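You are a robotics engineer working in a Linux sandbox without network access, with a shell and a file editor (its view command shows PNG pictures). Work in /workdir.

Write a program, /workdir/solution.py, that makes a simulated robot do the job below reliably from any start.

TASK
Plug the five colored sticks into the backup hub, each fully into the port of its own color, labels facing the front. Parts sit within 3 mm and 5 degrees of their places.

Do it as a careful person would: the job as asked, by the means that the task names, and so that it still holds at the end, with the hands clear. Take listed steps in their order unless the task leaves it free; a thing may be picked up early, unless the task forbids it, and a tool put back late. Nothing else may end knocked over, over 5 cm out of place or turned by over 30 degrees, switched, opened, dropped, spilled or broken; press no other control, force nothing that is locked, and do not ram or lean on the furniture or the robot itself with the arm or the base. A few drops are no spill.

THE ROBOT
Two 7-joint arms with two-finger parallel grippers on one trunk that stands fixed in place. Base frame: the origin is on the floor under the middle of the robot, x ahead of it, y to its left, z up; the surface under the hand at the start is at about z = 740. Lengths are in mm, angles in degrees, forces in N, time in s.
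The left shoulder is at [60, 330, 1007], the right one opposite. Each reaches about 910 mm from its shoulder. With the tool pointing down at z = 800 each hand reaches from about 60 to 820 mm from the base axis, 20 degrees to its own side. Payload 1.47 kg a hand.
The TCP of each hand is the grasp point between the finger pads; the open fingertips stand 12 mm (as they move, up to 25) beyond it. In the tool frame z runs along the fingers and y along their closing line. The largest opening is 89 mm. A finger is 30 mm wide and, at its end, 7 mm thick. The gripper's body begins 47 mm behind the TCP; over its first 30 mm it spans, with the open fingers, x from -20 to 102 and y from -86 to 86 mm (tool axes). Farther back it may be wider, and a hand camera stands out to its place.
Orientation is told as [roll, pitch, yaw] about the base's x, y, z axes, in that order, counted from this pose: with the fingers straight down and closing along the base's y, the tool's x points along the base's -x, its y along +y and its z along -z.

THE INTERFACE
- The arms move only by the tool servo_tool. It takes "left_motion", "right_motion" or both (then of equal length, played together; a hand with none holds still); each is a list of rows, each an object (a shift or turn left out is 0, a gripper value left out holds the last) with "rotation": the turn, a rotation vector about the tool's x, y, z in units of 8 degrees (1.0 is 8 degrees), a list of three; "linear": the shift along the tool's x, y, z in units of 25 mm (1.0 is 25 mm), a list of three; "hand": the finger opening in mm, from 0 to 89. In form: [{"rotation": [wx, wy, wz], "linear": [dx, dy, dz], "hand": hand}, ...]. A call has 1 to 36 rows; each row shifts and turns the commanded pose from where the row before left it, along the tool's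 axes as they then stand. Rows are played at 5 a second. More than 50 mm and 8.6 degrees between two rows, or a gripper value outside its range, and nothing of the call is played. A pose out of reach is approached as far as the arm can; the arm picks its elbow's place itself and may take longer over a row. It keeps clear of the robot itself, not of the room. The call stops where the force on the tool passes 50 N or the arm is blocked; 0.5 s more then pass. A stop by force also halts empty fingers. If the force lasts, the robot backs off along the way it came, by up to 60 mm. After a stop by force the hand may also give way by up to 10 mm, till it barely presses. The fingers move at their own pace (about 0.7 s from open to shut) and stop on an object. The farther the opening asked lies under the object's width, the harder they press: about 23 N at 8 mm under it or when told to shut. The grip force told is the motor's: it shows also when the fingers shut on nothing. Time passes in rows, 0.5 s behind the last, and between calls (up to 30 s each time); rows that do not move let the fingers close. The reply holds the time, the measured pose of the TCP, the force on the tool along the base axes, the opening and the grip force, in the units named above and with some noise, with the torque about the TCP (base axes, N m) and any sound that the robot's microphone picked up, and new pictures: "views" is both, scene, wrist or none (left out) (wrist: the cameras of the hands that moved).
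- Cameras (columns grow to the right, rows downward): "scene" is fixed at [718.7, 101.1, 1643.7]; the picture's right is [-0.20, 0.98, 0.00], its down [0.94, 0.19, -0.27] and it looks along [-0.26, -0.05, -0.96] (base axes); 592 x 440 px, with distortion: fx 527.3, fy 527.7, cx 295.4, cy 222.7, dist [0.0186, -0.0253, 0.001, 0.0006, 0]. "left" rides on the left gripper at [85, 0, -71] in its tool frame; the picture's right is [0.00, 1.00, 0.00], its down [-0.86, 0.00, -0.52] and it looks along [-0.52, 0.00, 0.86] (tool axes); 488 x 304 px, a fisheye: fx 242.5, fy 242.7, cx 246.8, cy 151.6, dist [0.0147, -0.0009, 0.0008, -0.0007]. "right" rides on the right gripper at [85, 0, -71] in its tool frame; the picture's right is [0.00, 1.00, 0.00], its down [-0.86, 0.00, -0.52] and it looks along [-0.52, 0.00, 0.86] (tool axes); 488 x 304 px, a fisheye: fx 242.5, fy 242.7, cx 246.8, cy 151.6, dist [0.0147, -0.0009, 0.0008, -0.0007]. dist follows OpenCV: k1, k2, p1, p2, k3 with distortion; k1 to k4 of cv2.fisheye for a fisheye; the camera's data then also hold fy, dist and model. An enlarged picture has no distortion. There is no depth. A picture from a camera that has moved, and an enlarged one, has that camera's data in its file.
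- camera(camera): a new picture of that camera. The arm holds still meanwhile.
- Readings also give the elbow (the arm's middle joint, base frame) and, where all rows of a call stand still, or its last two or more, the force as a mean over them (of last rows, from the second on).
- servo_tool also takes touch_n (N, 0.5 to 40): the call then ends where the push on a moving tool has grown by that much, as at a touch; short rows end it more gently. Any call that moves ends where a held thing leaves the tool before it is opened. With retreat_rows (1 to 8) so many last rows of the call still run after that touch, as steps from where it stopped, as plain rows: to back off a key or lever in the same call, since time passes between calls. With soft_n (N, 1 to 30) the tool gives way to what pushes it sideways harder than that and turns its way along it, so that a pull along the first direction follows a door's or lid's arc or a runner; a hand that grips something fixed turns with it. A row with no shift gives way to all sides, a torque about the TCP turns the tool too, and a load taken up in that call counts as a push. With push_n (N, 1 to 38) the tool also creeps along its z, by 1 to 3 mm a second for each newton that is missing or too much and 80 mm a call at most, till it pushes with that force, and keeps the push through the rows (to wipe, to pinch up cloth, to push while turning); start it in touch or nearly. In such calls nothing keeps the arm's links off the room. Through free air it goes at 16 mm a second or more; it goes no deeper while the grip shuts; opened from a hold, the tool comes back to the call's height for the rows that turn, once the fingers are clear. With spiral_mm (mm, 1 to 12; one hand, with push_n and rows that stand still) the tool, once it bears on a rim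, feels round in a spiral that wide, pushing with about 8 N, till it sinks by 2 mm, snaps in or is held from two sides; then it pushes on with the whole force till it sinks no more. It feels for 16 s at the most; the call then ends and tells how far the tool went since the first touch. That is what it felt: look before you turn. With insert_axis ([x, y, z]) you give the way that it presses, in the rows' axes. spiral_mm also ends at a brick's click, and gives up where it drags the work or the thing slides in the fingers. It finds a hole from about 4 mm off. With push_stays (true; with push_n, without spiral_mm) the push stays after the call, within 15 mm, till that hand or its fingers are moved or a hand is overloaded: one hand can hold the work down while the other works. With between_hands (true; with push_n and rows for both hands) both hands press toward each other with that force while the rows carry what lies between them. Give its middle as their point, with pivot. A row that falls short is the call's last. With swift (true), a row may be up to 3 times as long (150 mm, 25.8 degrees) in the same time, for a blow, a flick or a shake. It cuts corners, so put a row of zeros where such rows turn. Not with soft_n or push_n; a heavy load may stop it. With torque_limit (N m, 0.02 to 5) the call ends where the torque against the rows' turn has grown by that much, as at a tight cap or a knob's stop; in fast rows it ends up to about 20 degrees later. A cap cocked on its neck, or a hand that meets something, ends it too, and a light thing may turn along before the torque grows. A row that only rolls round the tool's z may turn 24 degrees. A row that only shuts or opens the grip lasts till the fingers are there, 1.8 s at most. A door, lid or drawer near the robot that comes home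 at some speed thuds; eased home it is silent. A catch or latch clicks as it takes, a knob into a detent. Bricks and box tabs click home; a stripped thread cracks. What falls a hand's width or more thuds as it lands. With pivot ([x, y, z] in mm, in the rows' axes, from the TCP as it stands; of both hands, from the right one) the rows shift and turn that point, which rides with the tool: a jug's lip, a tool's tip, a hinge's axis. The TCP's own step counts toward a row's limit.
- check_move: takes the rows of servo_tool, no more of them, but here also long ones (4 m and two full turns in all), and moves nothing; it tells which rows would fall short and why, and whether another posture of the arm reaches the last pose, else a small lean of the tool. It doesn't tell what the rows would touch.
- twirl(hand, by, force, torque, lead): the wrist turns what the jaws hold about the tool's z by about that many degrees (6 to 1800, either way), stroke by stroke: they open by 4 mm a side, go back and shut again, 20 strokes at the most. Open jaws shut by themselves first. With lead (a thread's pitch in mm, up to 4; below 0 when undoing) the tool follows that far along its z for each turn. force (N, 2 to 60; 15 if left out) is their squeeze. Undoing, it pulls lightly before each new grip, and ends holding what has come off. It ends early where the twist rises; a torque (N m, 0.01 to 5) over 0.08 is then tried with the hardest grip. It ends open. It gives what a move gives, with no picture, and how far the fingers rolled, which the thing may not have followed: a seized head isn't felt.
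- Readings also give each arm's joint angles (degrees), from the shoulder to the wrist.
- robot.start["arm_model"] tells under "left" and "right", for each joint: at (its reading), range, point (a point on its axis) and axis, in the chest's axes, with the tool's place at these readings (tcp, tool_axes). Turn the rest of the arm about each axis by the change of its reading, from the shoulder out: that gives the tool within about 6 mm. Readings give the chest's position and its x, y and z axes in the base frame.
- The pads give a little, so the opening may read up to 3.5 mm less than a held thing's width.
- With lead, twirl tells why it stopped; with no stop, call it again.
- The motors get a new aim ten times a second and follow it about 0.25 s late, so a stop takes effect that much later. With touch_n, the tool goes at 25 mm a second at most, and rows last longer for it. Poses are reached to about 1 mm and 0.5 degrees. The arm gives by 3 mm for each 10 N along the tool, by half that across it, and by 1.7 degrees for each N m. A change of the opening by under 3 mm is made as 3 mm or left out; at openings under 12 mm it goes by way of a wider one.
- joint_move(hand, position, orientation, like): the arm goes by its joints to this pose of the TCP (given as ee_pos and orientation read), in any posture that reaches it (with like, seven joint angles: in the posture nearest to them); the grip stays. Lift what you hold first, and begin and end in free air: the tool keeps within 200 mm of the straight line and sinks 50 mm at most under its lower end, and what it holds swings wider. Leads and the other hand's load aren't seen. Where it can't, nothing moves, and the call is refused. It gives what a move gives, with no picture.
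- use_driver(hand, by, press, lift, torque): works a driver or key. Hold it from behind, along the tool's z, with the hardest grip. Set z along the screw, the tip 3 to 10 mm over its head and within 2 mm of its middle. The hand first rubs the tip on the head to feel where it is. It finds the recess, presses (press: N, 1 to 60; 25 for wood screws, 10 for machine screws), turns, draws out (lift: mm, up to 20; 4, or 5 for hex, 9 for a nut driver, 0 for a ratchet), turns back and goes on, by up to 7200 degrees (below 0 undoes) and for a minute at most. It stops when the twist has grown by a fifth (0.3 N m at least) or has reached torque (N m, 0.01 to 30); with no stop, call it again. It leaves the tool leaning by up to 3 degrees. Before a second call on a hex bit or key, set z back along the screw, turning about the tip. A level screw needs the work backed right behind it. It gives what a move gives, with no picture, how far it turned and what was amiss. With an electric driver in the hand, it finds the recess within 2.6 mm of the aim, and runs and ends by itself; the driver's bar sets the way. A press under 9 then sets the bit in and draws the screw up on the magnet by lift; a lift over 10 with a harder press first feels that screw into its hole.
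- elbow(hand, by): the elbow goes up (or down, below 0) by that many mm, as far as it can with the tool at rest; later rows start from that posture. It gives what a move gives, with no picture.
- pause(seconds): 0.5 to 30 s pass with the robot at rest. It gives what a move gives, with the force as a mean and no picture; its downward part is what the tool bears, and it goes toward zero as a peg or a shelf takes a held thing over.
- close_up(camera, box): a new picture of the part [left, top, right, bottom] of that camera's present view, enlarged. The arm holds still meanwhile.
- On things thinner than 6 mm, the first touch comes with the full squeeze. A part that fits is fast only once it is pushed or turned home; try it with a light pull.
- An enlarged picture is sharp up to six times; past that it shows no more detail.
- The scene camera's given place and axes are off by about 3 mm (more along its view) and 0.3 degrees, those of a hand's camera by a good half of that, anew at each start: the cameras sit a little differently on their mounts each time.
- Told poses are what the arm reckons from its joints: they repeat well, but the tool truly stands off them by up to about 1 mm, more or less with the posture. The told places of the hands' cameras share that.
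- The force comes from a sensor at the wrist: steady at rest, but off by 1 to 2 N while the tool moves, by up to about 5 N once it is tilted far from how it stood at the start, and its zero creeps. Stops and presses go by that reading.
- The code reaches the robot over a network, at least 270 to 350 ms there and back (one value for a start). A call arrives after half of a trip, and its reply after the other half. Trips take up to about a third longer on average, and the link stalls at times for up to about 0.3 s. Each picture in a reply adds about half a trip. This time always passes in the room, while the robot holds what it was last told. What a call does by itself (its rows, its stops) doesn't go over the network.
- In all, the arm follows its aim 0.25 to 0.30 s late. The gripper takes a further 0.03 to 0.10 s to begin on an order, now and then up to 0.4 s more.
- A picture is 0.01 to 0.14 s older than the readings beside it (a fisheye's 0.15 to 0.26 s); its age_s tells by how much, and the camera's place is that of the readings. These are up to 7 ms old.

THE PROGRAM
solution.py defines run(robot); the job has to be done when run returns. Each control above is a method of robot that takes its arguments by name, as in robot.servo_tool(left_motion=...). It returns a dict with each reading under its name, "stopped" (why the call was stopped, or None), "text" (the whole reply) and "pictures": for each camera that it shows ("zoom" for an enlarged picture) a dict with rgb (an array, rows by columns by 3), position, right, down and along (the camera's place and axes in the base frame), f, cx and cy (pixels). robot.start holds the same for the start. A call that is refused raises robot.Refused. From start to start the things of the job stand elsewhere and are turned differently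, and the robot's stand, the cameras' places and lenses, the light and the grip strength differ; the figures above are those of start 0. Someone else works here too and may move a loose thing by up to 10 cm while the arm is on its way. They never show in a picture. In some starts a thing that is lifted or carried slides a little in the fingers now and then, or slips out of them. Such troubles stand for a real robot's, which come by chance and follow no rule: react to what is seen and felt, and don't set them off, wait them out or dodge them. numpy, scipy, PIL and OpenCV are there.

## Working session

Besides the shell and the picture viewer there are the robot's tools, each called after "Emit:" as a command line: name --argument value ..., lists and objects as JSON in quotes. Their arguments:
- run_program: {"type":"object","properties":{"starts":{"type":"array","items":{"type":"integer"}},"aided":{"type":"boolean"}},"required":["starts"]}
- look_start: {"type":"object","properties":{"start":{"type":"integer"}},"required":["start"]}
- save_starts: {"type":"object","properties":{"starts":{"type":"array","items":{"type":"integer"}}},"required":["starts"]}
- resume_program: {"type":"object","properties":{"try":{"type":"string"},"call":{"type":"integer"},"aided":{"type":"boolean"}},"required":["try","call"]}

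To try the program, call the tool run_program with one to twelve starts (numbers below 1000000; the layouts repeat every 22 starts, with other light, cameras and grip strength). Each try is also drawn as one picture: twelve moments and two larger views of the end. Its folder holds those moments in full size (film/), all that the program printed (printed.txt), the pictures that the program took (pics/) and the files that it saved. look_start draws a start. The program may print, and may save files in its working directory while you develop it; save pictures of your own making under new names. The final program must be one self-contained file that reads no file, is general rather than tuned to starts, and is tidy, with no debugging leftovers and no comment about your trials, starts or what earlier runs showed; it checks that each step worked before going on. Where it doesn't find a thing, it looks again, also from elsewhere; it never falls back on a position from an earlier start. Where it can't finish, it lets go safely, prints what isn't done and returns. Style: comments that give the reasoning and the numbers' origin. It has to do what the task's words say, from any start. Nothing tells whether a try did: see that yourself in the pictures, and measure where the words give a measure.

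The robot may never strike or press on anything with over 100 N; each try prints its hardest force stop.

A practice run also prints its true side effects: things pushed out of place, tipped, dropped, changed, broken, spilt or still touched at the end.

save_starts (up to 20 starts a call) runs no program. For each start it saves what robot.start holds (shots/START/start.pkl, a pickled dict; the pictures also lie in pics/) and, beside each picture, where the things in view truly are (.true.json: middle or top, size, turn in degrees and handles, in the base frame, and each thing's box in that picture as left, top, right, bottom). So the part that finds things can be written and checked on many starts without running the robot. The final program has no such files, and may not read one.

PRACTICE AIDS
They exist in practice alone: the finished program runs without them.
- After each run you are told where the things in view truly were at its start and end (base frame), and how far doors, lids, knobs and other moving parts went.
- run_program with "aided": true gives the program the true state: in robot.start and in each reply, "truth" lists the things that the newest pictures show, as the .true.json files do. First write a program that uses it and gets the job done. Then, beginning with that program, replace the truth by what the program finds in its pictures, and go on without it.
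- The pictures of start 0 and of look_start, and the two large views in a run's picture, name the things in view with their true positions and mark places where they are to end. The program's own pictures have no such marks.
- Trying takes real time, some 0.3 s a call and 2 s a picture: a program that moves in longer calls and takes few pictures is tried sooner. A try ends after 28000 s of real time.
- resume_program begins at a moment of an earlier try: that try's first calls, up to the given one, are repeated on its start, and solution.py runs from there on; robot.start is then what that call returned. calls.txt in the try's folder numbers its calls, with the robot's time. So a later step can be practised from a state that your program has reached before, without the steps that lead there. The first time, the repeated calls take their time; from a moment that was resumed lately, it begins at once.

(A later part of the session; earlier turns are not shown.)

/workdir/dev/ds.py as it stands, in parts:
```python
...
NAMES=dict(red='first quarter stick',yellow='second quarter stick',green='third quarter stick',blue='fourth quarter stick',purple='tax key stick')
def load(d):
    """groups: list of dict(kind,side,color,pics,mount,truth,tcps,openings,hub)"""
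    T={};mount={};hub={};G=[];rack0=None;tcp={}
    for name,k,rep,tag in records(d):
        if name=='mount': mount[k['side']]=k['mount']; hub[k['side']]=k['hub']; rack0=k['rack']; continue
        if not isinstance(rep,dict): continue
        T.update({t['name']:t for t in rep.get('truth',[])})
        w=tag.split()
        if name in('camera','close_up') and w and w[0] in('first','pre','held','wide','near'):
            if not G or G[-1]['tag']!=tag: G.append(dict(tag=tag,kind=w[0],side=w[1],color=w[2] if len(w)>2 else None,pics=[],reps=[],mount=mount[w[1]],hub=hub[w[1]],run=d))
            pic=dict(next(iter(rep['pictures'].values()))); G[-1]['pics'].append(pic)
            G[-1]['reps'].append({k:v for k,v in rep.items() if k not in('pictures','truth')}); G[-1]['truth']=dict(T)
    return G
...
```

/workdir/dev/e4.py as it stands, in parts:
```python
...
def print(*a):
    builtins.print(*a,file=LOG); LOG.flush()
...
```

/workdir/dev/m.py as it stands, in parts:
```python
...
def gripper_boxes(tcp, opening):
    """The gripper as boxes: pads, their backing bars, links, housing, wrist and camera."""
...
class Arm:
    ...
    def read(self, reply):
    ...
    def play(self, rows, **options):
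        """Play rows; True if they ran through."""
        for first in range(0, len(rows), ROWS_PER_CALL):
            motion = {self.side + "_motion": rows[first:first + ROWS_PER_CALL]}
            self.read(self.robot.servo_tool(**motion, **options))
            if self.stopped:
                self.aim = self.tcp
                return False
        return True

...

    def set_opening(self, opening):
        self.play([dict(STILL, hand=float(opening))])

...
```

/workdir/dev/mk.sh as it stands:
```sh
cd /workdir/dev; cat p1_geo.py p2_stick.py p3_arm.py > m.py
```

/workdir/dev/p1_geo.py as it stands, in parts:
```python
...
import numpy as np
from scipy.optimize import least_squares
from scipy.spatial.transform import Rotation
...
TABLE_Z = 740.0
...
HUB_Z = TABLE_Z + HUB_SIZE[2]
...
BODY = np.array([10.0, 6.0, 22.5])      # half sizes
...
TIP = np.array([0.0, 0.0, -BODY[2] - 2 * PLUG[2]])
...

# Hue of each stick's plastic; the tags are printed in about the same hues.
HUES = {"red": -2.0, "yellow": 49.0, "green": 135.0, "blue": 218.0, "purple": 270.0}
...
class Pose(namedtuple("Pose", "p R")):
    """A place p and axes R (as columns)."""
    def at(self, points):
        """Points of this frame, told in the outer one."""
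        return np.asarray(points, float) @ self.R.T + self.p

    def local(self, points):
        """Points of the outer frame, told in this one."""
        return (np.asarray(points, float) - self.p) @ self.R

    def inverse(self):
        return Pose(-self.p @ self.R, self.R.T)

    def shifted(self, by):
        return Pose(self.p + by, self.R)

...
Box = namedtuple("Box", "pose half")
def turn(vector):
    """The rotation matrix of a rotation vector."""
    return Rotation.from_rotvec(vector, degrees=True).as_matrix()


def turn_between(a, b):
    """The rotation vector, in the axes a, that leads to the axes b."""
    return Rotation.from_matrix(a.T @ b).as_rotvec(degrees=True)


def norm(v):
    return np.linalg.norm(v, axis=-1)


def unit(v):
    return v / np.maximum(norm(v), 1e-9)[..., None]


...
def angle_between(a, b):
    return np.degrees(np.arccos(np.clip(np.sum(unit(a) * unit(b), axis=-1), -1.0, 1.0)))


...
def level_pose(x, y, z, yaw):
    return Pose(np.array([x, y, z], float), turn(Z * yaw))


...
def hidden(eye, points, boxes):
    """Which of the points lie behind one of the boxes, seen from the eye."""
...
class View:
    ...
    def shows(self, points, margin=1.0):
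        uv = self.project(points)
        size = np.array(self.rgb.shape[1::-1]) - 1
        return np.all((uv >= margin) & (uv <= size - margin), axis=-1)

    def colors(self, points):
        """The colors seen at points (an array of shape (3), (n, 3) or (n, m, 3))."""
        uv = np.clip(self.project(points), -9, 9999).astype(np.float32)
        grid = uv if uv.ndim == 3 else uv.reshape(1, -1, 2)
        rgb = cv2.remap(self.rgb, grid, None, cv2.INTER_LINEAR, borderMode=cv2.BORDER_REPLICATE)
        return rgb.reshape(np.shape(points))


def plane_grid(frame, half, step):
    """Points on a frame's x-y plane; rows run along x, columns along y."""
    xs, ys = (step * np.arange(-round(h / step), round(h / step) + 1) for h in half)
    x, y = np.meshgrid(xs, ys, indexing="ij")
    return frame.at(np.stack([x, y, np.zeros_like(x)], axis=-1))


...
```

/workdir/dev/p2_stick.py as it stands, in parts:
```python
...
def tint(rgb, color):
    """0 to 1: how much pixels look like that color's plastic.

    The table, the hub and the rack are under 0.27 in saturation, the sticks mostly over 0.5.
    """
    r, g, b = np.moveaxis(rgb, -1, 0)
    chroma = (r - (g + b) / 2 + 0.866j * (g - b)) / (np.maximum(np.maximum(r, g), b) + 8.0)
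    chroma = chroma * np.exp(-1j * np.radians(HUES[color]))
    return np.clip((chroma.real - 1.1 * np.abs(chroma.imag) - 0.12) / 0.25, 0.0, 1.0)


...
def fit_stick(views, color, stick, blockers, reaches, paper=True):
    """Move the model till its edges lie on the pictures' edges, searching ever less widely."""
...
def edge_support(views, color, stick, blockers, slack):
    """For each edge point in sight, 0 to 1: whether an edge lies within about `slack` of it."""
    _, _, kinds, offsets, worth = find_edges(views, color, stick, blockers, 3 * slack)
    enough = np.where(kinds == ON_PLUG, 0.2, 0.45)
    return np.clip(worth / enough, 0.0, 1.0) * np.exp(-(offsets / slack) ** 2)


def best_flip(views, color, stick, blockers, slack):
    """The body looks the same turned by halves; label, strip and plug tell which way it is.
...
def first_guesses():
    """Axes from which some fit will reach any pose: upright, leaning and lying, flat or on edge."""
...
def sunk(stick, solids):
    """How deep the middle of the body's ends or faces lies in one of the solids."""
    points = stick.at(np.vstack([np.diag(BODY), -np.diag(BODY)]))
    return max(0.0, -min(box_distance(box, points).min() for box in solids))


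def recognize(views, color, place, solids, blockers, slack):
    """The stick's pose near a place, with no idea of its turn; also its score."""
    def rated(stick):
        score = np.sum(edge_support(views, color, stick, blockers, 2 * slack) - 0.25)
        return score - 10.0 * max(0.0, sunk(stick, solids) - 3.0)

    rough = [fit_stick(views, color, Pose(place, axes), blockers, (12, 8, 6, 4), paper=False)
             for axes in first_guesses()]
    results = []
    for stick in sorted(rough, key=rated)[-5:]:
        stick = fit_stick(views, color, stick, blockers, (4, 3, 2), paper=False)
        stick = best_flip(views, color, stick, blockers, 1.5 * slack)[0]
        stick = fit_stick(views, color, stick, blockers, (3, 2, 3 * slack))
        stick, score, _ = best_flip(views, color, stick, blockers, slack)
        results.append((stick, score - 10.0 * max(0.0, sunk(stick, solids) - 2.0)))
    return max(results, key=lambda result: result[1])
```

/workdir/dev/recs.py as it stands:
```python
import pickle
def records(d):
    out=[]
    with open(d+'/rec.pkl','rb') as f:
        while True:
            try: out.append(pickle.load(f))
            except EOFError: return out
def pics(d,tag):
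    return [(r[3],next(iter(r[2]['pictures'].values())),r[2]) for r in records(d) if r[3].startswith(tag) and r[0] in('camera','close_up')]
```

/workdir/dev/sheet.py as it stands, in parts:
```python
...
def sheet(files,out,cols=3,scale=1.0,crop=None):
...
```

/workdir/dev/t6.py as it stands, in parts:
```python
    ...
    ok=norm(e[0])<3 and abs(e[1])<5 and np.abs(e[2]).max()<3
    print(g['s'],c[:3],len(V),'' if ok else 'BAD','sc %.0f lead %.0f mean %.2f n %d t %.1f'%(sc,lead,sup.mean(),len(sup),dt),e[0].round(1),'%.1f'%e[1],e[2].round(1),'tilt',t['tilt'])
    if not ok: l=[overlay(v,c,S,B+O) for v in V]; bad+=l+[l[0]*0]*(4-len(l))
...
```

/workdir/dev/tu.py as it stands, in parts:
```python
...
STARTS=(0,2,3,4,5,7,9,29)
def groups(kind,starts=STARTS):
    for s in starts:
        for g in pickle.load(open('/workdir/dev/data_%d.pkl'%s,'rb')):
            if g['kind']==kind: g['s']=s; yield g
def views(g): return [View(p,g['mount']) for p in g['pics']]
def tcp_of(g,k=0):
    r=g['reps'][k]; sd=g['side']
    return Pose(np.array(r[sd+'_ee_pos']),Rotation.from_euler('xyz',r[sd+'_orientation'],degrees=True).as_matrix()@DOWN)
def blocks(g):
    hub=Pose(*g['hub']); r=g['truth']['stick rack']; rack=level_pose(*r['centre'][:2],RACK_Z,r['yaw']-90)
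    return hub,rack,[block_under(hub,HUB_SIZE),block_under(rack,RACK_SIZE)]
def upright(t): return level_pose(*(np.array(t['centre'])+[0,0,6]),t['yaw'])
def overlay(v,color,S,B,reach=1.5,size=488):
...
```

View /tmp/a.png

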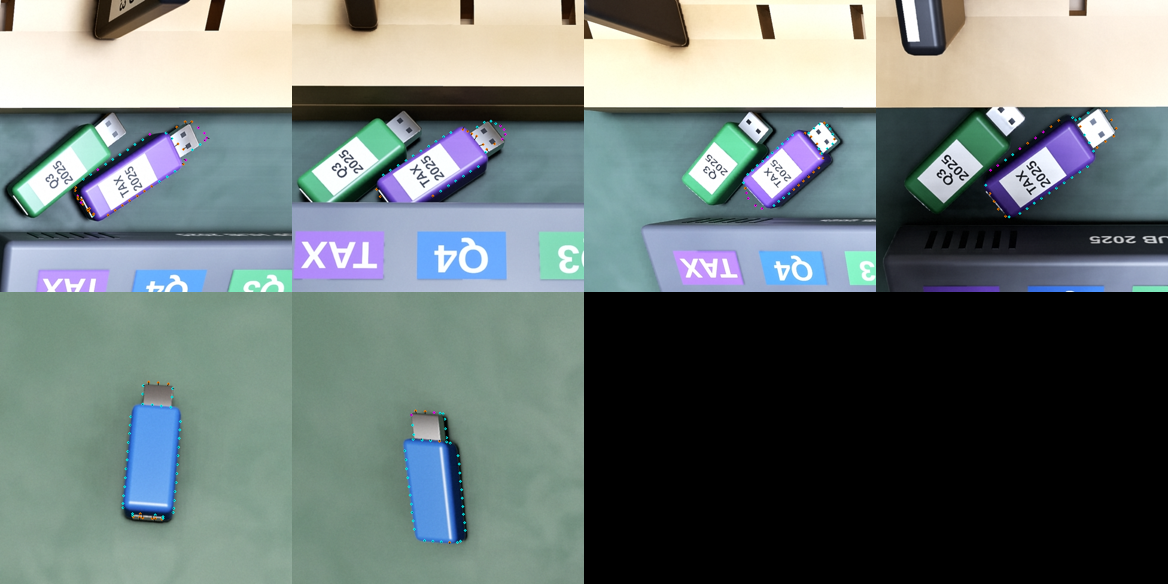

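```bash
cd /workdir/dev; python - <<'E'
s=open('p2_stick.py').read()
a=s.index('def recognize(')
s=s[:a]+'''def levelled(stick):
    """The nearest pose in which the stick rests on a face or stands."""
    up = stick.R[:, np.argmax(np.abs(stick.R[2]))]
    up = up * np.sign(up[2])
    return Pose(stick.p, turn(unit(np.cross(up, Z)) * angle_between(up, Z)) @ stick.R)


def recognize(views, color, place, solids, blockers, slack):
    """The stick's pose near a place, with no idea of its turn; also its score."""
    def rated(stick):
        score = np.sum(edge_support(views, color, stick, blockers, 2 * slack) - 0.25)
        return score - 10.0 * max(0.0, sunk(stick, solids) - 3.0)

    rough = [fit_stick(views, color, Pose(place, axes), blockers, (12, 8, 6, 4), paper=False)
             for axes in first_guesses()]
    rough = sorted(rough, key=rated)[-5:]
    results = []
    for stick in rough + [levelled(stick) for stick in rough]:
        stick = fit_stick(views, color, stick, blockers, (3, 2), paper=False)
        stick = best_flip(views, color, stick, blockers, 1.0 + slack)[0]
        stick = fit_stick(views, color, stick, blockers, (3, 2, 3 * slack))
        stick, score, _ = best_flip(views, color, stick, blockers, slack)
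        results.append((stick, score - 10.0 * max(0.0, sunk(stick, solids) - 2.0)))
    return max(results, key=lambda result: result[1])


def tinted_places(views, color, middle, reach, solids, count=3):
    """The places where most of a stick's volume has that color from all sides, best first."""
    step = 4.0
    layers = [plane_grid(level_pose(middle[0], middle[1], z, 0.0), (reach, reach), step)
              for z in np.arange(TABLE_Z + 3, HUB_Z + 60, step)]
    points = np.stack(layers)
    tints = np.array([[tint(view.colors(layer), color) for layer in layers] for view in views])
    some = tints.max(axis=0) > 0.3
    seen = np.array([view.shows(points[some]) & ~hidden(view.eye, points[some], solids)
                     for view in views])
    share = (tints[:, some] * seen).sum(axis=0) / np.maximum(seen.sum(axis=0), 2)
    volume = np.zeros(some.shape)
    volume[some] = share ** 4
    volume = gaussian_filter(volume, 8.0 / step, mode="constant")
    places = []
    while len(places) < count and volume.max() > 0.01:
        places.append((points[np.unravel_index(np.argmax(volume), volume.shape)], volume.max()))
        volume[norm(points - places[-1][0]) < 35.0] = 0.0
    return places
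'''
open('p2_stick.py','w').write(s)
s=open('p1_geo.py').read()
s=s.replace('from scipy.optimize','from scipy.ndimage import gaussian_filter\nfrom scipy.optimize')
open('p1_geo.py','w').write(s)
E
sh mk.sh
cat > t7.py <<'E'
from tu import *
TABLE=Box(level_pose(600,0,TABLE_Z-50,0),np.array([900,900,50.]))
kind=sys.argv[1]
for g in groups(kind):
  for c in ([g['color']] if g['color'] else NAMES):
    t=g['truth'][NAMES[c]]; hub,rack,B=blocks(g); V=views(g)
    if t['centre'][2]>900: continue
    t0=time.time(); mid=np.mean([v.eye for v in V],0)
    P=tinted_places(V,c,mid,250,B); dt=time.time()-t0
    print(g['s'],c[:3],len(V),'t%.1f'%dt,' '.join('%.0f:%.2f'%(norm(p-t['centre']),w) for p,w in P),end=' | ' )
    if kind=='wide':
        for p,w in P:
            S,sc=recognize(V,c,p,B+[TABLE],B,1.0); print('%.0f/%.0f:%.0f'%(norm(S.at([0,0,-6])-t['centre']),angle_between(S.R[:,2],Z)-t['tilt'],sc),end=' ')
    print()
E
(python t7.py first > /tmp/f.txt &  python t7.py wide > /tmp/w.txt; wait); paste -d' ' - - < /tmp/f.txt; cat /tmp/w.txt
```

```text
0 red 4 t0.7 6:0.30 174:0.07 42:0.03 |  0 yel 4 t0.5 10:0.23 29:0.02 135:0.02 | 
0 gre 4 t0.4 22:0.06 |  0 blu 4 t0.4 22:0.09 140:0.04 137:0.01 | 
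0 pur 4 t0.4 22:0.05 141:0.02 |  2 red 4 t0.5 10:0.32 182:0.13 45:0.03 | 
2 yel 4 t0.6 10:0.28 142:0.14 45:0.03 |  2 gre 4 t0.5 18:0.09 169:0.03 | 
2 blu 4 t0.4 22:0.11 145:0.06 |  2 pur 4 t0.4 22:0.06 136:0.01 | 
3 red 3 t0.4 10:0.32 182:0.15 45:0.06 |  3 yel 3 t0.5 14:0.29 133:0.23 27:0.06 | 
3 gre 3 t0.5 22:0.11 173:0.04 23:0.02 |  3 blu 3 t0.5 22:0.12 142:0.09 | 
3 pur 3 t0.4 22:0.05 144:0.03 |  4 red 3 t0.4 7:0.22 175:0.08 41:0.03 | 
4 yel 3 t0.4 15:0.23 25:0.05 135:0.05 |  4 gre 3 t0.4 22:0.04 55:0.01 23:0.01 | 
4 blu 3 t0.4 138:0.16 22:0.16 145:0.03 |  4 pur 3 t0.4 19:0.03 145:0.01 | 
5 red 4 t0.6 6:0.31 175:0.08 42:0.04 |  5 yel 4 t0.6 10:0.26 136:0.03 26:0.03 | 
5 gre 4 t0.6 22:0.05 |  5 blu 4 t0.6 26:0.08 144:0.02 | 
5 pur 4 t0.6 22:0.05 142:0.03 |  7 red 2 t0.4 11:0.22 165:0.15 45:0.03 | 
7 yel 2 t0.4 11:0.55 34:0.16 42:0.11 |  7 gre 2 t0.4 19:0.06 33:0.02 179:0.02 | 
7 blu 2 t0.4 18:0.12 150:0.10 151:0.02 |  7 pur 2 t0.4 22:0.06 154:0.03 17:0.01 | 
9 red 2 t0.4 10:0.20 163:0.13 44:0.03 |  9 yel 2 t0.4 10:0.57 31:0.13 44:0.13 | 
9 gre 2 t0.3 26:0.09 21:0.03 54:0.02 |  9 blu 2 t0.3 22:0.20 139:0.17 23:0.02 | 
9 pur 2 t0.3 22:0.04 146:0.02 |  29 red 2 t0.3 10:0.22 166:0.13 46:0.03 | 
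29 yel 2 t0.3 11:0.51 43:0.10 30:0.08 |  29 gre 2 t0.3 18:0.04 47:0.02 49:0.01 | 
29 blu 2 t0.4 146:0.17 18:0.12 149:0.05 |  29 pur 2 t0.3 22:0.06 149:0.02 | 
0 gre 4 t0.8 10:0.03 26:0.01 | 1/-7:8 24/-7:-11 
0 red 4 t0.6 13:0.17 48:0.09 25:0.06 | 1/-0:65 51/-1:-34 18/60:-15 
0 pur 4 t0.5 11:0.04 29:0.02 | 1/1:31 22/-3:-9 
0 yel 4 t0.5 15:0.11 26:0.01 61:0.01 | 11/-10:-12 17/-2:-15 60/-16:-22 
0 blu 4 t0.5 15:0.13 109:0.08 21:0.05 | 2/1:41 109/90:-32 3/177:-1 
2 gre 4 t0.6 12:0.11 27:0.05 136:0.01 | 2/1:-2 26/59:-8 141/15:-35 
2 red 4 t0.5 303:0.13 | 302/14:-36 
2 pur 4 t0.5 10:0.08 74:0.02 28:0.01 | 1/-1:36 66/6:-36 24/-5:-10 
2 yel 4 t0.6 44:0.09 8:0.08 206:0.08 | 25/11:-18 2/3:44 207/-57:-9 
2 blu 4 t0.3 10:0.27 33:0.13 133:0.06 | 3/-1:31 3/-0:32 137/11:-37 
3 gre 4 t0.6 12:0.21 23:0.04 78:0.02 | 1/0:48 31/-1:-24 75/17:-32 
3 red 4 t0.5 17:0.28 29:0.09 48:0.03 | 21/12:-10 31/54:-20 44/48:-45 
3 pur 4 t0.4 11:0.10 27:0.02 | 2/1:23 25/4:-15 
3 yel 4 t0.7 9:0.50 59:0.16 35:0.09 | 2/2:47 60/45:-13 19/-2:-16 
3 blu 3 t0.4 13:0.19 52:0.12 28:0.08 | 1/1:46 45/-10:-20 28/49:1 
4 gre 4 t0.5 14:0.09 23:0.06 | 2/0:29 2/0:29 
4 red 4 t0.6 13:0.18 26:0.09 136:0.07 | 1/0:58 1/1:57 137/0:-41 
4 pur 4 t0.4  | 
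4 yel 4 t0.5 12:0.27 54:0.17 27:0.11 | 3/0:-1 58/18:-29 27/70:-12 
4 blu 3 t0.3 13:0.18 25:0.09 49:0.06 | 3/-0:43 18/-0:-14 50/9:-24 
5 gre 4 t0.3 13:0.06 26:0.03 57:0.02 | 3/5:22 20/54:-19 69/67:-1 
5 red 4 t0.4 17:0.23 18:0.14 65:0.10 | 2/-1:47 3/158:4 62/77:-36 
5 pur 4 t0.4 10:0.05 | 1/-1:31 
5 yel 4 t0.4 9:0.13 115:0.09 66:0.02 | 3/1:31 118/61:-7 71/16:-39 
5 blu 3 t0.3 196:0.08 175:0.03 124:0.03 | 205/71:-37 171/49:-9 127/80:-15 
7 gre 4 t0.3 9:0.14 41:0.02 | 2/-1:19 2/-0:14 
7 red 2 t0.2 13:0.32 107:0.15 25:0.04 | 3/-0:25 108/-67:-4 31/-1:-15 
7 pur 4 t0.4 15:0.19 21:0.05 34:0.02 | 1/0:22 7/-7:-20 1/0:23 
7 yel 4 t0.6 15:0.09 24:0.07 133:0.06 | 3/10:7 2/-0:40 139/70:6 
7 blu 4 t0.6 12:0.24 47:0.11 26:0.08 | 3/1:49 44/-12:-35 7/-0:3 
9 gre 4 t0.6 10:0.26 26:0.07 43:0.03 | 11/96:9 11/94:12 11/93:12 
9 red 2 t0.3 10:0.57 43:0.17 71:0.13 | 2/1:18 2/2:14 76/-7:-9 
9 pur 4 t0.5 10:0.23 25:0.02 44:0.02 | 2/1:-8 2/17:-20 38/54:-28 
9 yel 4 t0.5 270:0.24 144:0.11 21:0.10 | 275/81:4 133/-1:-43 2/-1:36 
9 blu 4 t0.5 259:0.07 | 256/4:-36 
29 gre 4 t0.3 13:0.06 | 2/-0:12 
29 red 2 t0.2 16:0.49 26:0.14 75:0.11 | 3/1:35 3/1:35 72/21:-8 
29 pur 3 t0.5 3:0.57 35:0.13 47:0.04 | 1/-2:22 11/95:15 52/53:-2 
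29 yel 4 t0.4 13:0.05 209:0.04 48:0.04 | 1/0:29 210/70:0 56/48:-23 
```

```bash
cd /workdir/dev; python - <<'E'
s=open('p2_stick.py').read()
s=s.replace('''    The table, the hub and the rack are under 0.27 in saturation, the sticks mostly over 0.5.
    """
''','''    The plastic's saturation is over 0.5, in glare about 0.25.
    """
    hue, pale = COLORS[color]
''').replace('np.radians(HUES[color])','np.radians(hue)').replace('- 0.12) / 0.25, 0.0, 1.0)','- pale) / (0.1 + pale), 0.0, 1.0)')
a=s.index('def recognize('); b=s.index('def tinted_places')
s=s[:a]+'''def recognize(views, color, place, solids, blockers, slack):
    """The stick's pose near a place, with no idea of its turn; also its score."""
    def best(sticks, count):
        def rated(stick):
            score = np.sum(edge_support(views, color, stick, blockers, 2 * slack) - 0.25)
            return score - 10.0 * max(0.0, sunk(stick, solids) - 3.0)
        return sorted(sticks, key=rated)[-count:]

    def outlined(stick, reaches):
        return fit_stick(views, color, stick, blockers, reaches, paper=False)

    rough = best([outlined(Pose(place, axes), (12, 8, 6, 4)) for axes in first_guesses()], 4)
    # The label's edge can pass for the body's end, and dark sides leave the roll in doubt.
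    rough += [outlined(levelled(stick).shifted(stick.R[:, 2] * by), (6, 4, 3))
              for stick in rough for by in (-13.0, 0.0, 13.0)]
    results = []
    for stick in best(rough, 6):
        stick = best_flip(views, color, outlined(stick, (3, 2)), blockers, 1.0 + slack)[0]
        stick = fit_stick(views, color, stick, blockers, (3, 2, 3 * slack))
        stick, score, _ = best_flip(views, color, stick, blockers, slack)
        results.append((stick, score - 10.0 * max(0.0, sunk(stick, solids) - 2.0)))
    return max(results, key=lambda result: result[1])


'''+s[b:]
a=s.index('    volume = np.zeros(some.shape)')
s=s[:a]+'''    volume = np.zeros(some.shape)
    volume[some] = share ** 3
    density = gaussian_filter(volume, 8.0 / step, mode="constant")
    places = []
    while len(places) < count and density.max() > 0.008:
        distance = norm(points - points[np.unravel_index(np.argmax(density), density.shape)])
        # The label parts the color in two; the middle of both parts is the stick's.
        weights = np.sqrt(volume) * (distance < 42.0)
        places.append(np.average(points.reshape(-1, 3), axis=0, weights=weights.ravel()))
        density[distance < 42.0] = 0.0
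    return places
'''
s=s.replace('''        weights = np.sqrt(volume) * (distance < 42.0)''','''        weights = volume * (distance < 42.0) + 1e-12''')
open('p2_stick.py','w').write(s)
s=open('p1_geo.py').read()
a=s.index('# Hue of each'); b=s.index('\n\n\n',a)
s=s[:a]+'''# Hue of each stick's plastic and tag, and the saturation under which that hue counts for
# nothing: the rack is a pale yellow, the table a pale green and the hub a pale blue.
COLORS = {"red": (-2.0, 0.08), "yellow": (49.0, 0.14), "green": (135.0, 0.13),
          "blue": (218.0, 0.14), "purple": (270.0, 0.06)}'''+s[b:]
open('p1_geo.py','w').write(s)
E
sh mk.sh
cat > t7.py <<'E'
from tu import *
TABLE=Box(level_pose(600,0,TABLE_Z-50,0),np.array([900,900,50.]))
kind=sys.argv[1]; bad=[]
for g in groups(kind):
    c=g['color'];t=g['truth'][NAMES[c]]; hub,rack,B=blocks(g); V=views(g)
    if t['centre'][2]>900: continue
    O=[Box(upright(o),BODY) for n,o in g['truth'].items() if n.endswith('stick') and n!=NAMES[c] and o['tilt']<5]
    mid=np.mean([v.eye for v in V],0) if kind=='wide' else np.array(t['centre'])
    P=tinted_places(V,c,mid,250 if kind=='wide' else 60,B+O); sl=1.0 if kind=='wide' else 0.5
    Rs=[recognize(V,c,p,B+[TABLE],B+O,sl) for p in P]
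    line='%s %s %d '%(g['s'],c[:3],len(V))+' '.join('%.0f>%.0f/%.0f:%.0f'%(norm(p-t['centre']),norm(S.at([0,0,-6])-t['centre']),angle_between(S.R[:,2],Z)-t['tilt'],sc) for p,(S,sc) in zip(P,Rs))
    if Rs:
        S,sc=max(Rs,key=lambda r:r[1]); ok=norm(S.at([0,0,-6])-t['centre'])<4 and abs(angle_between(S.R[:,2],Z)-t['tilt'])<6
        line+='  mean %.2f'%edge_support(V,c,S,B+O,sl).mean()
        if not ok: l=[overlay(v,c,S,B+O) for v in V]; bad+=l+[l[0]*0]*(4-len(l))
    print(line,'' if Rs and ok else 'BAD',flush=True)
if bad: sheet(bad[:16],'/tmp/%s.png'%kind,4,0.6)
E
export OMP_NUM_THREADS=1 OPENBLAS_NUM_THREADS=1; (python t7.py near > /tmp/f.txt &  python t7.py wide > /tmp/w.txt; wait); paste /tmp/f.txt /tmp/w.txt
```

```text
0 gre 4 9>1/0:30 10>1/0:31 85>115/66:8  mean 0.49 	0 gre 4 8>1/2:29 10>1/2:30  mean 0.48 
0 red 4 16>1/0:78 38>13/-7:-11 11>1/0:78  mean 0.67 	0 red 4 17>1/0:67 39>23/9:-9 8>1/-0:67  mean 0.64 
0 pur 4 8>1/0:39 73>84/64:5 81>79/49:5  mean 0.52 	0 pur 4 7>1/-1:49 70>70/-7:-27 17>1/-1:49  mean 0.56 
0 yel 4 12>2/-0:81 11>2/-0:80 37>24/73:-20  mean 0.69 	0 yel 4 14>17/42:-13 43>41/-42:-22 10>2/2:27  mean 0.51 
0 blu 3 8>2/0:49 9>2/0:49 50>59/90:-11  mean 0.68 	0 blu 4 9>2/1:40 102>101/120:-29 24>2/1:40  mean 0.58 
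2 gre 4 8>2/-0:72 15>2/-0:72 83>112/69:6  mean 0.67 	2 gre 4 8>0/0:38 14>0/0:38 145>143/-14:-36  mean 0.51 
2 red 3 10>1/-0:33 64>66/41:3 77>73/42:2  mean 0.60 	2 red 4 304>303/16:-24 171>161/88:9  mean 0.59 BAD
2 pur 4 8>1/-0:92 73>71/-11:-1 78>82/-11:-2  mean 0.76 	2 pur 4 8>1/-1:52 73>63/24:-27 14>1/-1:52  mean 0.59 
2 yel 4 10>1/1:72 12>1/1:72 53>79/72:4  mean 0.65 	2 yel 4 20>23/-2:-7 197>213/-88:3 38>23/-1:-6  mean 0.44 BAD
2 blu 4 11>1/-1:41 84>110/67:12 84>111/65:8  mean 0.62 	2 blu 4 13>2/-1:34 128>118/12:-35 17>3/-0:32  mean 0.56 
3 gre 4 8>2/-0:61 39>59/-3:-17 19>2/-0:61  mean 0.67 	3 gre 4 8>1/0:48 71>65/16:-35 13>1/0:48  mean 0.61 
3 red 4 12>1/-0:78 15>1/-0:79 20>19/-17:-19  mean 0.68 	3 red 4 18>15/-6:-10 14>1/0:48 184>202/89:3  mean 0.56 
3 pur 4 8>1/0:73 16>1/0:73 81>111/73:11  mean 0.67 	3 pur 4 8>1/0:49 8>1/2:50 105>90/11:-34  mean 0.58 
3 yel 4 12>2/-1:47 57>68/14:-3 70>85/72:0  mean 0.64 	3 yel 4 12>2/2:48 47>59/6:-15 143>146/9:-16  mean 0.66 
3 blu 4 10>1/0:83 37>7/-5:-4 14>1/0:84  mean 0.70 	3 blu 3 15>1/1:46 45>48/38:-14 13>1/1:46  mean 0.61 
4 gre 4 6>2/0:63 7>2/0:63  mean 0.68 	4 gre 4 2>2/0:29 11>2/0:29  mean 0.49 
4 red 4 8>1/-1:58 12>1/-1:58 62>76/-12:-7  mean 0.60 	4 red 4 8>1/0:56 140>135/6:-27 14>1/0:58  mean 0.61 
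4 pur 4 8>2/-0:60 15>1/-0:60 85>95/48:3  mean 0.63 	4 pur 4 9>2/-2:29 82>71/13:-27 15>2/-1:28  mean 0.48 
4 yel 4 11>2/1:53 49>67/80:-14 81>98/80:-6  mean 0.59 	4 yel 4 9>3/0:38 52>58/56:-20 13>3/1:38  mean 0.58 
4 blu 4 10>2/0:87 12>2/0:87 32>11/-6:-6  mean 0.72 	4 blu 3 12>3/-0:44 11>3/-0:44 38>9/5:3  mean 0.60 
5 gre 4 7>2/1:78 13>2/0:81 60>81/83:-13  mean 0.68 	5 gre 4 8>3/5:22 13>3/4:22 47>52/74:-11  mean 0.45 
5 red 4 6>1/-1:79 64>72/136:3 6>1/-1:79  mean 0.74 	5 red 4 8>2/-1:45 69>49/96:-29 6>2/-1:44  mean 0.58 
5 pur 4 9>1/-0:95 40>37/51:-11 16>1/-0:95  mean 0.74 	5 pur 4 10>1/-0:42 48>49/63:-27 14>1/1:40  mean 0.53 
5 yel 3 17>2/1:31 52>41/16:-11 59>77/86:-7  mean 0.57 	5 yel 4 13>3/1:29 107>118/57:5 65>68/54:-23  mean 0.52 
7 gre 4 10>1/-1:44 86>110/62:16 79>107/78:-0  mean 0.63 	5 blu 3 186>179/151:-24 170>160/160:-12 120>116/28:-19  mean 0.23 BAD
7 red 3 10>1/-1:32 79>79/51:-2 73>90/35:0  mean 0.61 	7 gre 4 12>2/-1:16 25>2/-1:19 58>66/84:-34  mean 0.47 
7 pur 3 5>1/0:34 11>1/-0:34 78>90/-74:4  mean 0.60 	7 red 2 12>4/1:25 110>114/63:0 33>4/1:25  mean 0.64 
7 yel 4 12>2/0:65 19>2/0:64 76>96/-16:2  mean 0.62 	7 pur 4 6>2/0:31 91>88/-31:-31 5>1/0:30  mean 0.52 
7 blu 4 12>2/0:104 32>21/2:-15 17>2/1:106  mean 0.79 	7 yel 4 12>2/-0:40 124>139/-89:14 20>2/-0:39  mean 0.58 
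9 gre 3 6>1/-1:36 20>12/88:17 40>17/85:-3  mean 0.63 	7 blu 4 16>3/1:52 36>6/1:-13 10>3/1:52  mean 0.57 
9 red 2 13>2/1:25 32>2/1:25 65>91/47:12  mean 0.64 	9 gre 4 7>10/94:12 26>11/96:11 7>10/95:12  mean 0.45 BAD
9 pur 4 9>1/-0:45 81>86/51:-2 82>98/83:-5  mean 0.58 	9 red 2 14>1/1:17 72>82/77:-8 79>97/2:1  mean 0.55 
9 yel 4 8>2/0:77 61>61/77:-7 12>2/0:76  mean 0.68 	9 pur 4 13>2/1:5 171>169/-32:-35 4>2/1:5  mean 0.37 
9 blu 2 15>2/-2:37 37>2/-2:37 50>2/-2:37  mean 0.76 	9 yel 4 268>274/81:3 145>134/25:-25 12>2/-1:35  mean 0.54 
29 gre 3 6>1/1:32 12>1/1:32 51>31/137:-16  mean 0.56 	9 blu 4 262>268/-7:-43  mean 0.14 BAD
29 red 2 12>1/0:31 28>1/0:31 60>43/70:1  mean 0.72 	29 gre 4 9>2/-0:12 28>10/88:-15 7>2/-1:12  mean 0.42 
29 pur 2 7>1/-1:36 22>1/-1:36 22>1/-1:36  mean 0.77 	29 red 2 15>3/0:34 78>106/75:9 32>3/1:34  mean 0.75 
29 yel 4 13>1/1:66 9>1/1:66 56>68/74:-6  mean 0.62 	29 pur 3 6>1/-1:22 163>150/34:-19 26>1/-1:22  mean 0.60 
	29 yel 4 22>21/2:-10 197>205/60:-2 39>21/2:-11  mean 0.32 BAD
```

```bash
cd /workdir/dev; cat > t8.py <<'E'
from tu import *; from recs import records
ims=[]
for s in STARTS:
    R=records('../runs/011_start%d'%s); G=pickle.load(open('data_%d.pkl'%s,'rb'))
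    for i,g in enumerate(G):
        if g['kind']!='held': continue
        p=G[i-1]; c=g['color']; t=p['truth'][NAMES[c]]; hub,rack,B=blocks(p); sd=g['side']
        B+= [Box(upright(o),BODY) for n,o in p['truth'].items() if n.endswith('stick') and n!=NAMES[c] and o['tilt']<5]
        S=fit_stick(views(p),c,upright(t),B,(3,2,1.5,1))
        grip=[r[2] for r in R if r[3]==p['tag'] and r[0]=='servo_tool' and r[1][sd+'_motion'][0].get('hand')==0][0]
        T0=tcp_of(dict(reps=[grip],side=sd)); T1=tcp_of(g); op=g['reps'][0][sd+'_opening']
        if op<10: continue
        held=T0.inverse()*levelled(S); E=T1*held; V=views(g); bl=gripper_boxes(T1,op+2)
        F=fit_stick(V,c,E,bl,(2,1.5,1,1)); sup=edge_support(V,c,F,bl,0.5)
        print(s,c[:3],'pre tilt',turn_between(levelled(S).R,S.R)[:2].round(1),'in tool',held.p.round(1),'d',E.local(F.p).round(1),'tip',(E.local(F.at(TIP))-TIP).round(1),turn_between(E.R,F.R).round(1),'sup %.2f n%d'%(sup.mean(),len(sup)))
        if len(ims)<12 and i%3==0:
            im=overlay(V[0],c,F,bl); ims.append((255*(im/255.)**0.55).astype(np.uint8))
sheet(ims,'/tmp/a.png',4,0.7)
E
python t8.py
```

```text
Traceback (most recent call last):
  File "/workdir/dev/t8.py", line 11, in <module>
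    T0=tcp_of(dict(reps=[grip],side=sd)); T1=tcp_of(g); op=g['reps'][0][sd+'_opening']
                                             ~~~~~~^^^
  File "/workdir/dev/tu.py", line 12, in tcp_of
    return Pose(np.array(r[sd+'_ee_pos']),Rotation.from_euler('xyz',r[sd+'_orientation'],degrees=True).as_matrix()@DOWN)
                         ~^^^^^^^^^^^^^^
KeyError: 'left_ee_pos'
```

View /tmp/a.png

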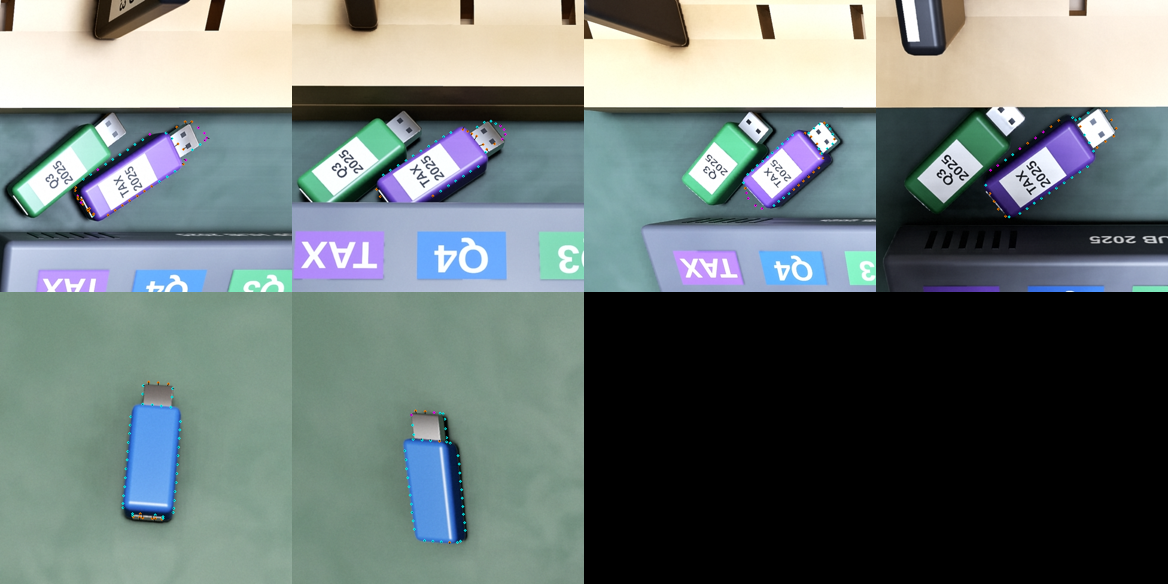

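```bash
cd /workdir/dev; python - <<'E'
s=open('ds.py').read()
s=s.replace("        w=tag.split()\n","        w=tag.split(); tcp.update({k:v for k,v in rep.items() if k not in('pictures','truth')})\n")
s=s.replace("G[-1]['reps'].append({k:v for k,v in rep.items() if k not in('pictures','truth')})","G[-1]['reps'].append(dict(tcp))")
open('ds.py','w').write(s)
E
python ds.py >/dev/null; python t8.py
```

```text
0 gre pre tilt [-0.1 -0.4] in tool [-2.3  0.1 14.8] d [ 0.1 -0.4 -0.6] tip [ 0.3 -0.3 -0.6] [ 0.1 -0.5 -2.5] sup 0.58 n44
0 red pre tilt [ 0.5 -0. ] in tool [-2.  -0.7 16.1] d [ 0.8 -0.5  1.3] tip [ 0.4 -0.1  1.3] [0.7 0.6 0.7] sup 0.79 n43
0 pur pre tilt [-0.2 -0. ] in tool [-1.2 -1.4 13.4] d [ 0.4  0.9 -0.2] tip [ 0.5 -0.3 -0.2] [-2.  -0.3 -3.8] sup 0.60 n40
0 yel pre tilt [-0.1 -0.1] in tool [-3.5  2.4 16.8] d [-0.1 -0.4  0.1] tip [-0.4 -0.4  0.1] [ 0.   0.5 -0.6] sup 0.74 n30
0 blu pre tilt [-0. -0.] in tool [-4.   3.6 15.1] d [-0.4  0.2 -0. ] tip [-0.5 -2.1  0.1] [-3.8  0.2  0.8] sup 0.67 n29
2 gre pre tilt [-0.1 -0.5] in tool [-2.4 -0.1 14.4] d [-0.1  0.6 -0.7] tip [ 0.  -0.2 -0.6] [-1.4 -0.2 -0.2] sup 0.28 n44
2 red pre tilt [ 0.1 -0.4] in tool [-3.5  0.4 15. ] d [1.1 0.2 1.4] tip [0.6 0.1 1.4] [-0.   0.8  0.3] sup 0.78 n44
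2 pur pre tilt [0.  0.2] in tool [-3.1  0.7 15.2] d [ 0.1 -0.4 -0.1] tip [ 0.3 -0.1 -0.1] [ 0.5 -0.4 -2.2] sup 0.59 n43
2 yel pre tilt [0.1 0.1] in tool [-1.5  0.3 16. ] d [-1.2 -0.6  1.5] tip [-0.9 -0.5  1.5] [ 0.2 -0.5  0.6] sup 0.80 n44
2 blu pre tilt [-0.  -0.3] in tool [-3.1  0.5 15. ] d [-0.4  0.8 -0.1] tip [-0.2  0.8 -0.1] [ 0.1 -0.3 -0.2] sup 0.54 n44
3 gre pre tilt [0.3 0.1] in tool [-2.5  1.7 15.3] d [-0.2 -0.7  0.2] tip [ 0.2 -0.9  0.2] [-0.3 -0.7 -5.2] sup 0.39 n32
3 red pre tilt [-0.1 -0.1] in tool [-3.7  1.8 14.3] d [-0.4  1.2  0.2] tip [-0.2  2.   0.2] [ 1.3 -0.4 -7.2] sup 0.68 n34
3 pur pre tilt [ 0.2 -0. ] in tool [-2.3  1.8 14.5] d [-0.2 -0.6  0.2] tip [ 0.2 -1.4  0.2] [-1.2 -0.8 -7.3] sup 0.56 n30
3 yel pre tilt [ 0.6 -0.2] in tool [-2.5 -0.1 14.6] d [-1.  -0.2  1. ] tip [-0.2 -0.1  1. ] [ 0.2 -1.3  1.1] sup 0.74 n44
3 blu pre tilt [0.  0.1] in tool [-4.3  0.4 15.1] d [-0.5 -0.6  0.1] tip [-0.8 -2.1  0.2] [-2.6  0.5  0.5] sup 0.45 n38
4 gre pre tilt [-0.1 -0.3] in tool [-3.4 -0.4 14. ] d [-0.   0.4 -0.4] tip [ 0.2  0.4 -0.4] [-0.1 -0.3 -1.4] sup 0.59 n44
4 red pre tilt [ 0.3 -0.1] in tool [-4.9  0.2 14.7] d [1.3 0.5 1.3] tip [0.5 0.8 1.3] [ 0.4  1.2 -0.5] sup 0.78 n44
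4 pur pre tilt [0.2 0.2] in tool [-3.7 -0.2 14.5] d [-0.2 -0.2 -0.3] tip [-0.  -0.2 -0.3] [ 0.1 -0.3 -1.9] sup 0.55 n43
4 yel pre tilt [0.2 0.2] in tool [-2.3 -1.7 16.3] d [0.2 0.2 0.6] tip [0.2 0.7 0.7] [ 0.8 -0.   1.1] sup 0.76 n31
4 blu pre tilt [-0.2 -0.1] in tool [-4.1 -0.8 15.4] d [-0.4 -0.1 -0.1] tip [-0.5 -1.8 -0.1] [-2.9  0.2  0.4] sup 0.62 n35
5 gre pre tilt [0.1 0.2] in tool [-3.4  1.8 16. ] d [ 0.  -0.7  0. ] tip [ 0.3 -2.3  0.1] [-2.6 -0.5 -4.6] sup 0.36 n32
5 red pre tilt [-0.3 -0.2] in tool [-3.4  0.8 15.1] d [0.4 0.3 0.4] tip [-0.   0.6  0.4] [0.4 0.7 0.1] sup 0.83 n44
5 pur pre tilt [0.2 0.1] in tool [-3.9  0.9 15. ] d [ 0.1 -0.3 -0.3] tip [ 0.  -0.2 -0.3] [ 0.2  0.2 -1.2] sup 0.63 n44
5 yel pre tilt [-0.   0.3] in tool [-0.3  0.7 16.5] d [-0.2 -0.9  0.9] tip [-0.1 -0.7  0.9] [ 0.3 -0.1  0.6] sup 0.81 n44
5 blu pre tilt [-0.2  0.4] in tool [-4.2  0.2 13.3] d [0.2 0.8 0.6] tip [ 0.2 -0.3  0.7] [-1.8  0.   0.5] sup 0.72 n34
7 gre pre tilt [0.8 0.2] in tool [-2.2  0.9 15.2] d [ 0.2 -0.6  0.3] tip [ 0.3 -0.5  0.3] [ 0.1 -0.2 -2. ] sup 0.38 n43
7 red pre tilt [-0.3 -0. ] in tool [-8.5 -0.9 15.4] d [ 0.  -0.4  1. ] tip [0.4 1.1 1. ] [ 2.6 -0.5 -4.7] sup 0.63 n33
7 pur pre tilt [0.1 1.1] in tool [-7.  -1.1 13.6] d [0.3 2.  0.6] tip [-0.1  3.1  0.6] [ 1.8  0.6 -0. ] sup 0.64 n35
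7 yel pre tilt [0.3 0.4] in tool [-0.5  2.3 12.9] d [-0.2 -1.5 -0.8] tip [ 0.1 -2.4 -0.8] [-1.6 -0.6 -8.7] sup 0.68 n31
7 blu pre tilt [ 0.6 -0. ] in tool [-1.5  0.7 15.3] d [-0.7 -0.1  0.3] tip [-0.5  0.7  0.3] [ 1.3 -0.4 -0.6] sup 0.40 n37
9 gre pre tilt [0.2 0. ] in tool [-1.2  0.4 15.8] d [-0.1 -0.5  0.1] tip [ 0.4 -1.2  0.1] [-1.2 -1.  -5.8] sup 0.41 n43
9 red pre tilt [0.6 0.1] in tool [-4.7 -0.3 14.6] d [ 0.4 -0.4  0.4] tip [ 0.4 -1.4  0.4] [-1.6  0.1  0.2] sup 0.81 n40
9 pur pre tilt [-0.6 -0.2] in tool [-8.6  0.1 13.8] d [ 0.3  0.6 -0.3] tip [ 0.1  2.4 -0.2] [ 3.1  0.4 -1. ] sup 0.67 n37
9 yel pre tilt [ 0.1 -0.1] in tool [-3.4 -0.9 15. ] d [-0.1  1.8  0. ] tip [0.1 1.3 0. ] [-0.8 -0.3  1. ] sup 0.54 n41
9 blu pre tilt [ 0.  -0.3] in tool [-1.6 -1.  14.3] d [-0.1 -0.2  0.9] tip [-1.3 -0.   0.9] [0.3 2.  2.9] sup 0.46 n35
29 gre pre tilt [ 0.1 -0.1] in tool [-2.7  0.3 14.2] d [ 0.1 -0.2 -0.4] tip [ 0.4 -0.4 -0.4] [-0.3 -0.5 -1.4] sup 0.47 n43
29 red pre tilt [-0.5  0.3] in tool [-5.5 -0.5 14.8] d [ 0.4 -1.7  0.3] tip [ 0.6 -2.9  0.3] [-2.  -0.3  2.6] sup 0.76 n29
29 pur pre tilt [0.6 0.3] in tool [-7.7 -0.3 12.9] d [-0.3  0.9  0.9] tip [-0.2  2.7  1. ] [ 3.  -0.2 -0.9] sup 0.68 n37
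29 yel pre tilt [0.1 0.4] in tool [-2.4  1.9 16.9] d [-0.3 -0.5  0.2] tip [-0.3 -0.6  0.2] [-0.1 -0.   0.2] sup 0.75 n32
```

View /tmp/a.png

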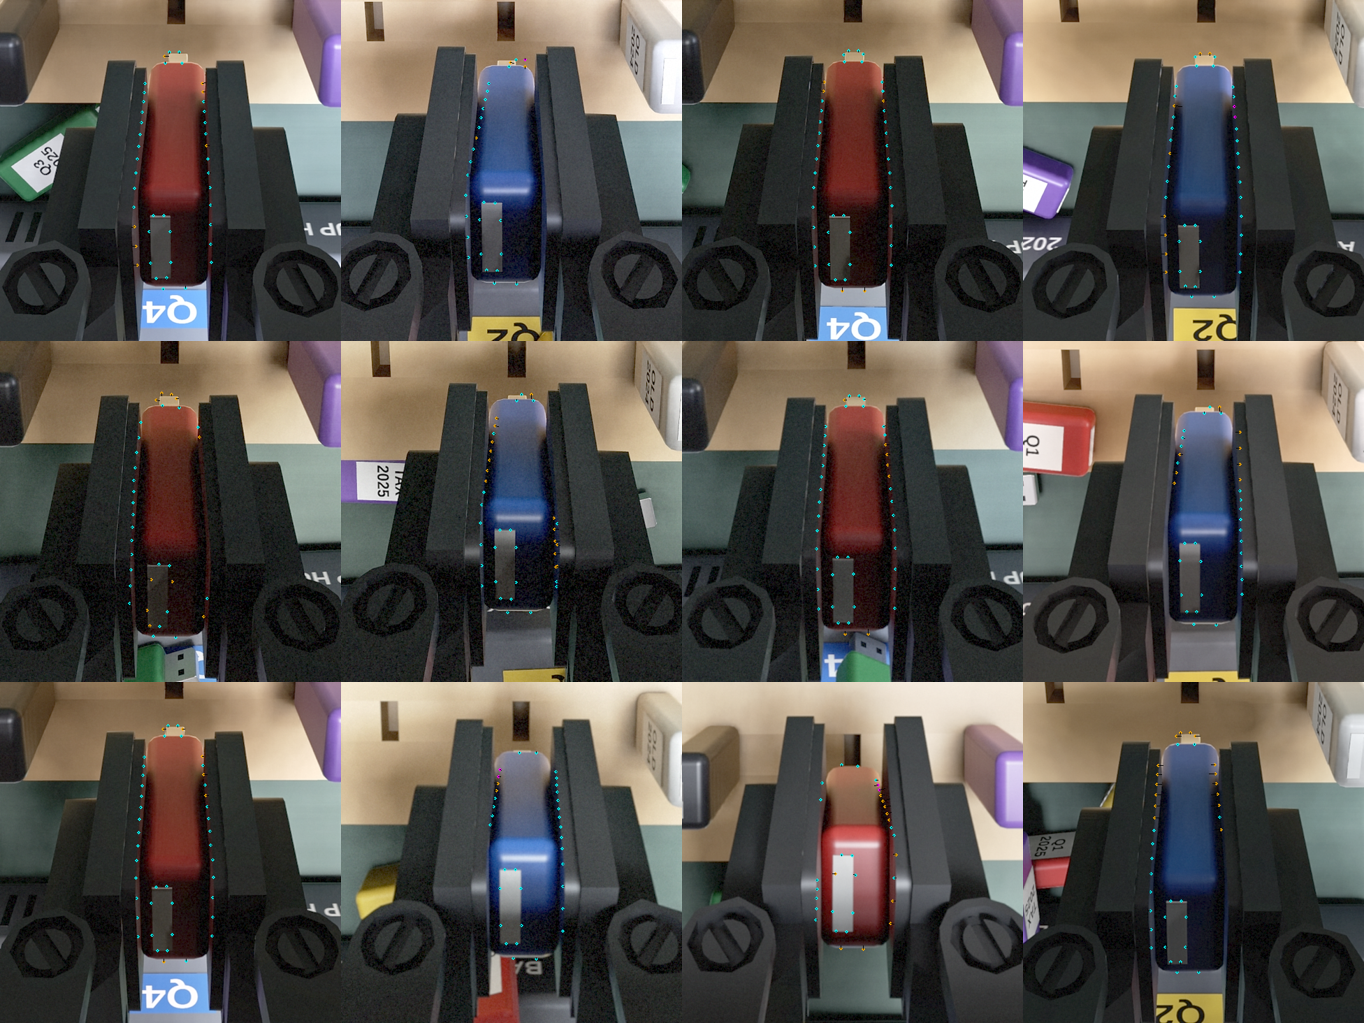

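```bash
cd /workdir/dev; cat > t1.py <<'E'
from recs import *
R=records('../runs/010_start5')
for r in R:
    if r[0]=='servo_tool' and 195<r[2]['t']<199: print(len(r[1]['right_motion']),[l[:420] for l in r[2]['text'].split('\n') if not l.startswith(('left_','right_','chest'))],[k for k in r[2] if not k.startswith(('left_','right_'))])
R=records('../runs/010_start8')
for r in R:
    if r[0]=='servo_tool' and r[3].endswith('green') and r[2]['t']>38: print(r[3],r[2]['t'],r[2]['left_ee_pos'],r[2]['left_opening'],r[2]['left_finger_force'],[l[:300] for l in r[2]['text'].split('\n') if not l.startswith(('left_','right_','chest','t:'))])
E
python t1.py | cut -c1-900 | head -12
```

```text
15 ['t: 195.9', 'right hand out of reach, approached as far as the arm can: row 9 (row 9: the arm is stretched; short by 11.0 mm and 7.0 degrees)', "right joints allow a turn about the tool's z of: [90.0, -270.0]"] ['stopped', 'text', 't', 'right hand out of reach, approached as far as the arm can', "right joints allow a turn about the tool's z of", 'chest position', 'chest axes', 'truth', 'pictures']
9 ['t: 198.1', 'right hand out of reach, approached as far as the arm can: row 1 (row 1: the arm is stretched; short by 8.0 mm and 4.0 degrees)', "right joints allow a turn about the tool's z of: [90.0, -270.0]"] ['stopped', 'text', 't', 'right hand out of reach, approached as far as the arm can', "right joints allow a turn about the tool's z of", 'chest position', 'chest axes', 'truth', 'pictures']
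grip left green 38.8 [680.7, 77.4, 828.0] 12.0 27.3 ["left joints allow a turn about the tool's z of: [220.0, -170.0]"]
grip left green 40.3 [636.9, 61.8, 878.0] 0.0 22.6 ["left joints allow a turn about the tool's z of: [240.0, -160.0]", 'stopped in row 4 (left hand): the held thing left the tool; the commanded pose is now the measured one']
port left green 44.1 [536.0, -50.5, 878.2] 0.0 22.6 ["left joints allow a turn about the tool's z of: [330.0, -50.0]"]
port left green 47.4 [534.8, -51.1, 878.1] 24.1 0.0 ["left joints allow a turn about the tool's z of: [240.0, -170.0]"]
port left green 48.9 [617.5, -93.4, 864.9] 24.1 0.2 ["left joints allow a turn about the tool's z of: [240.0, -150.0]"]
```

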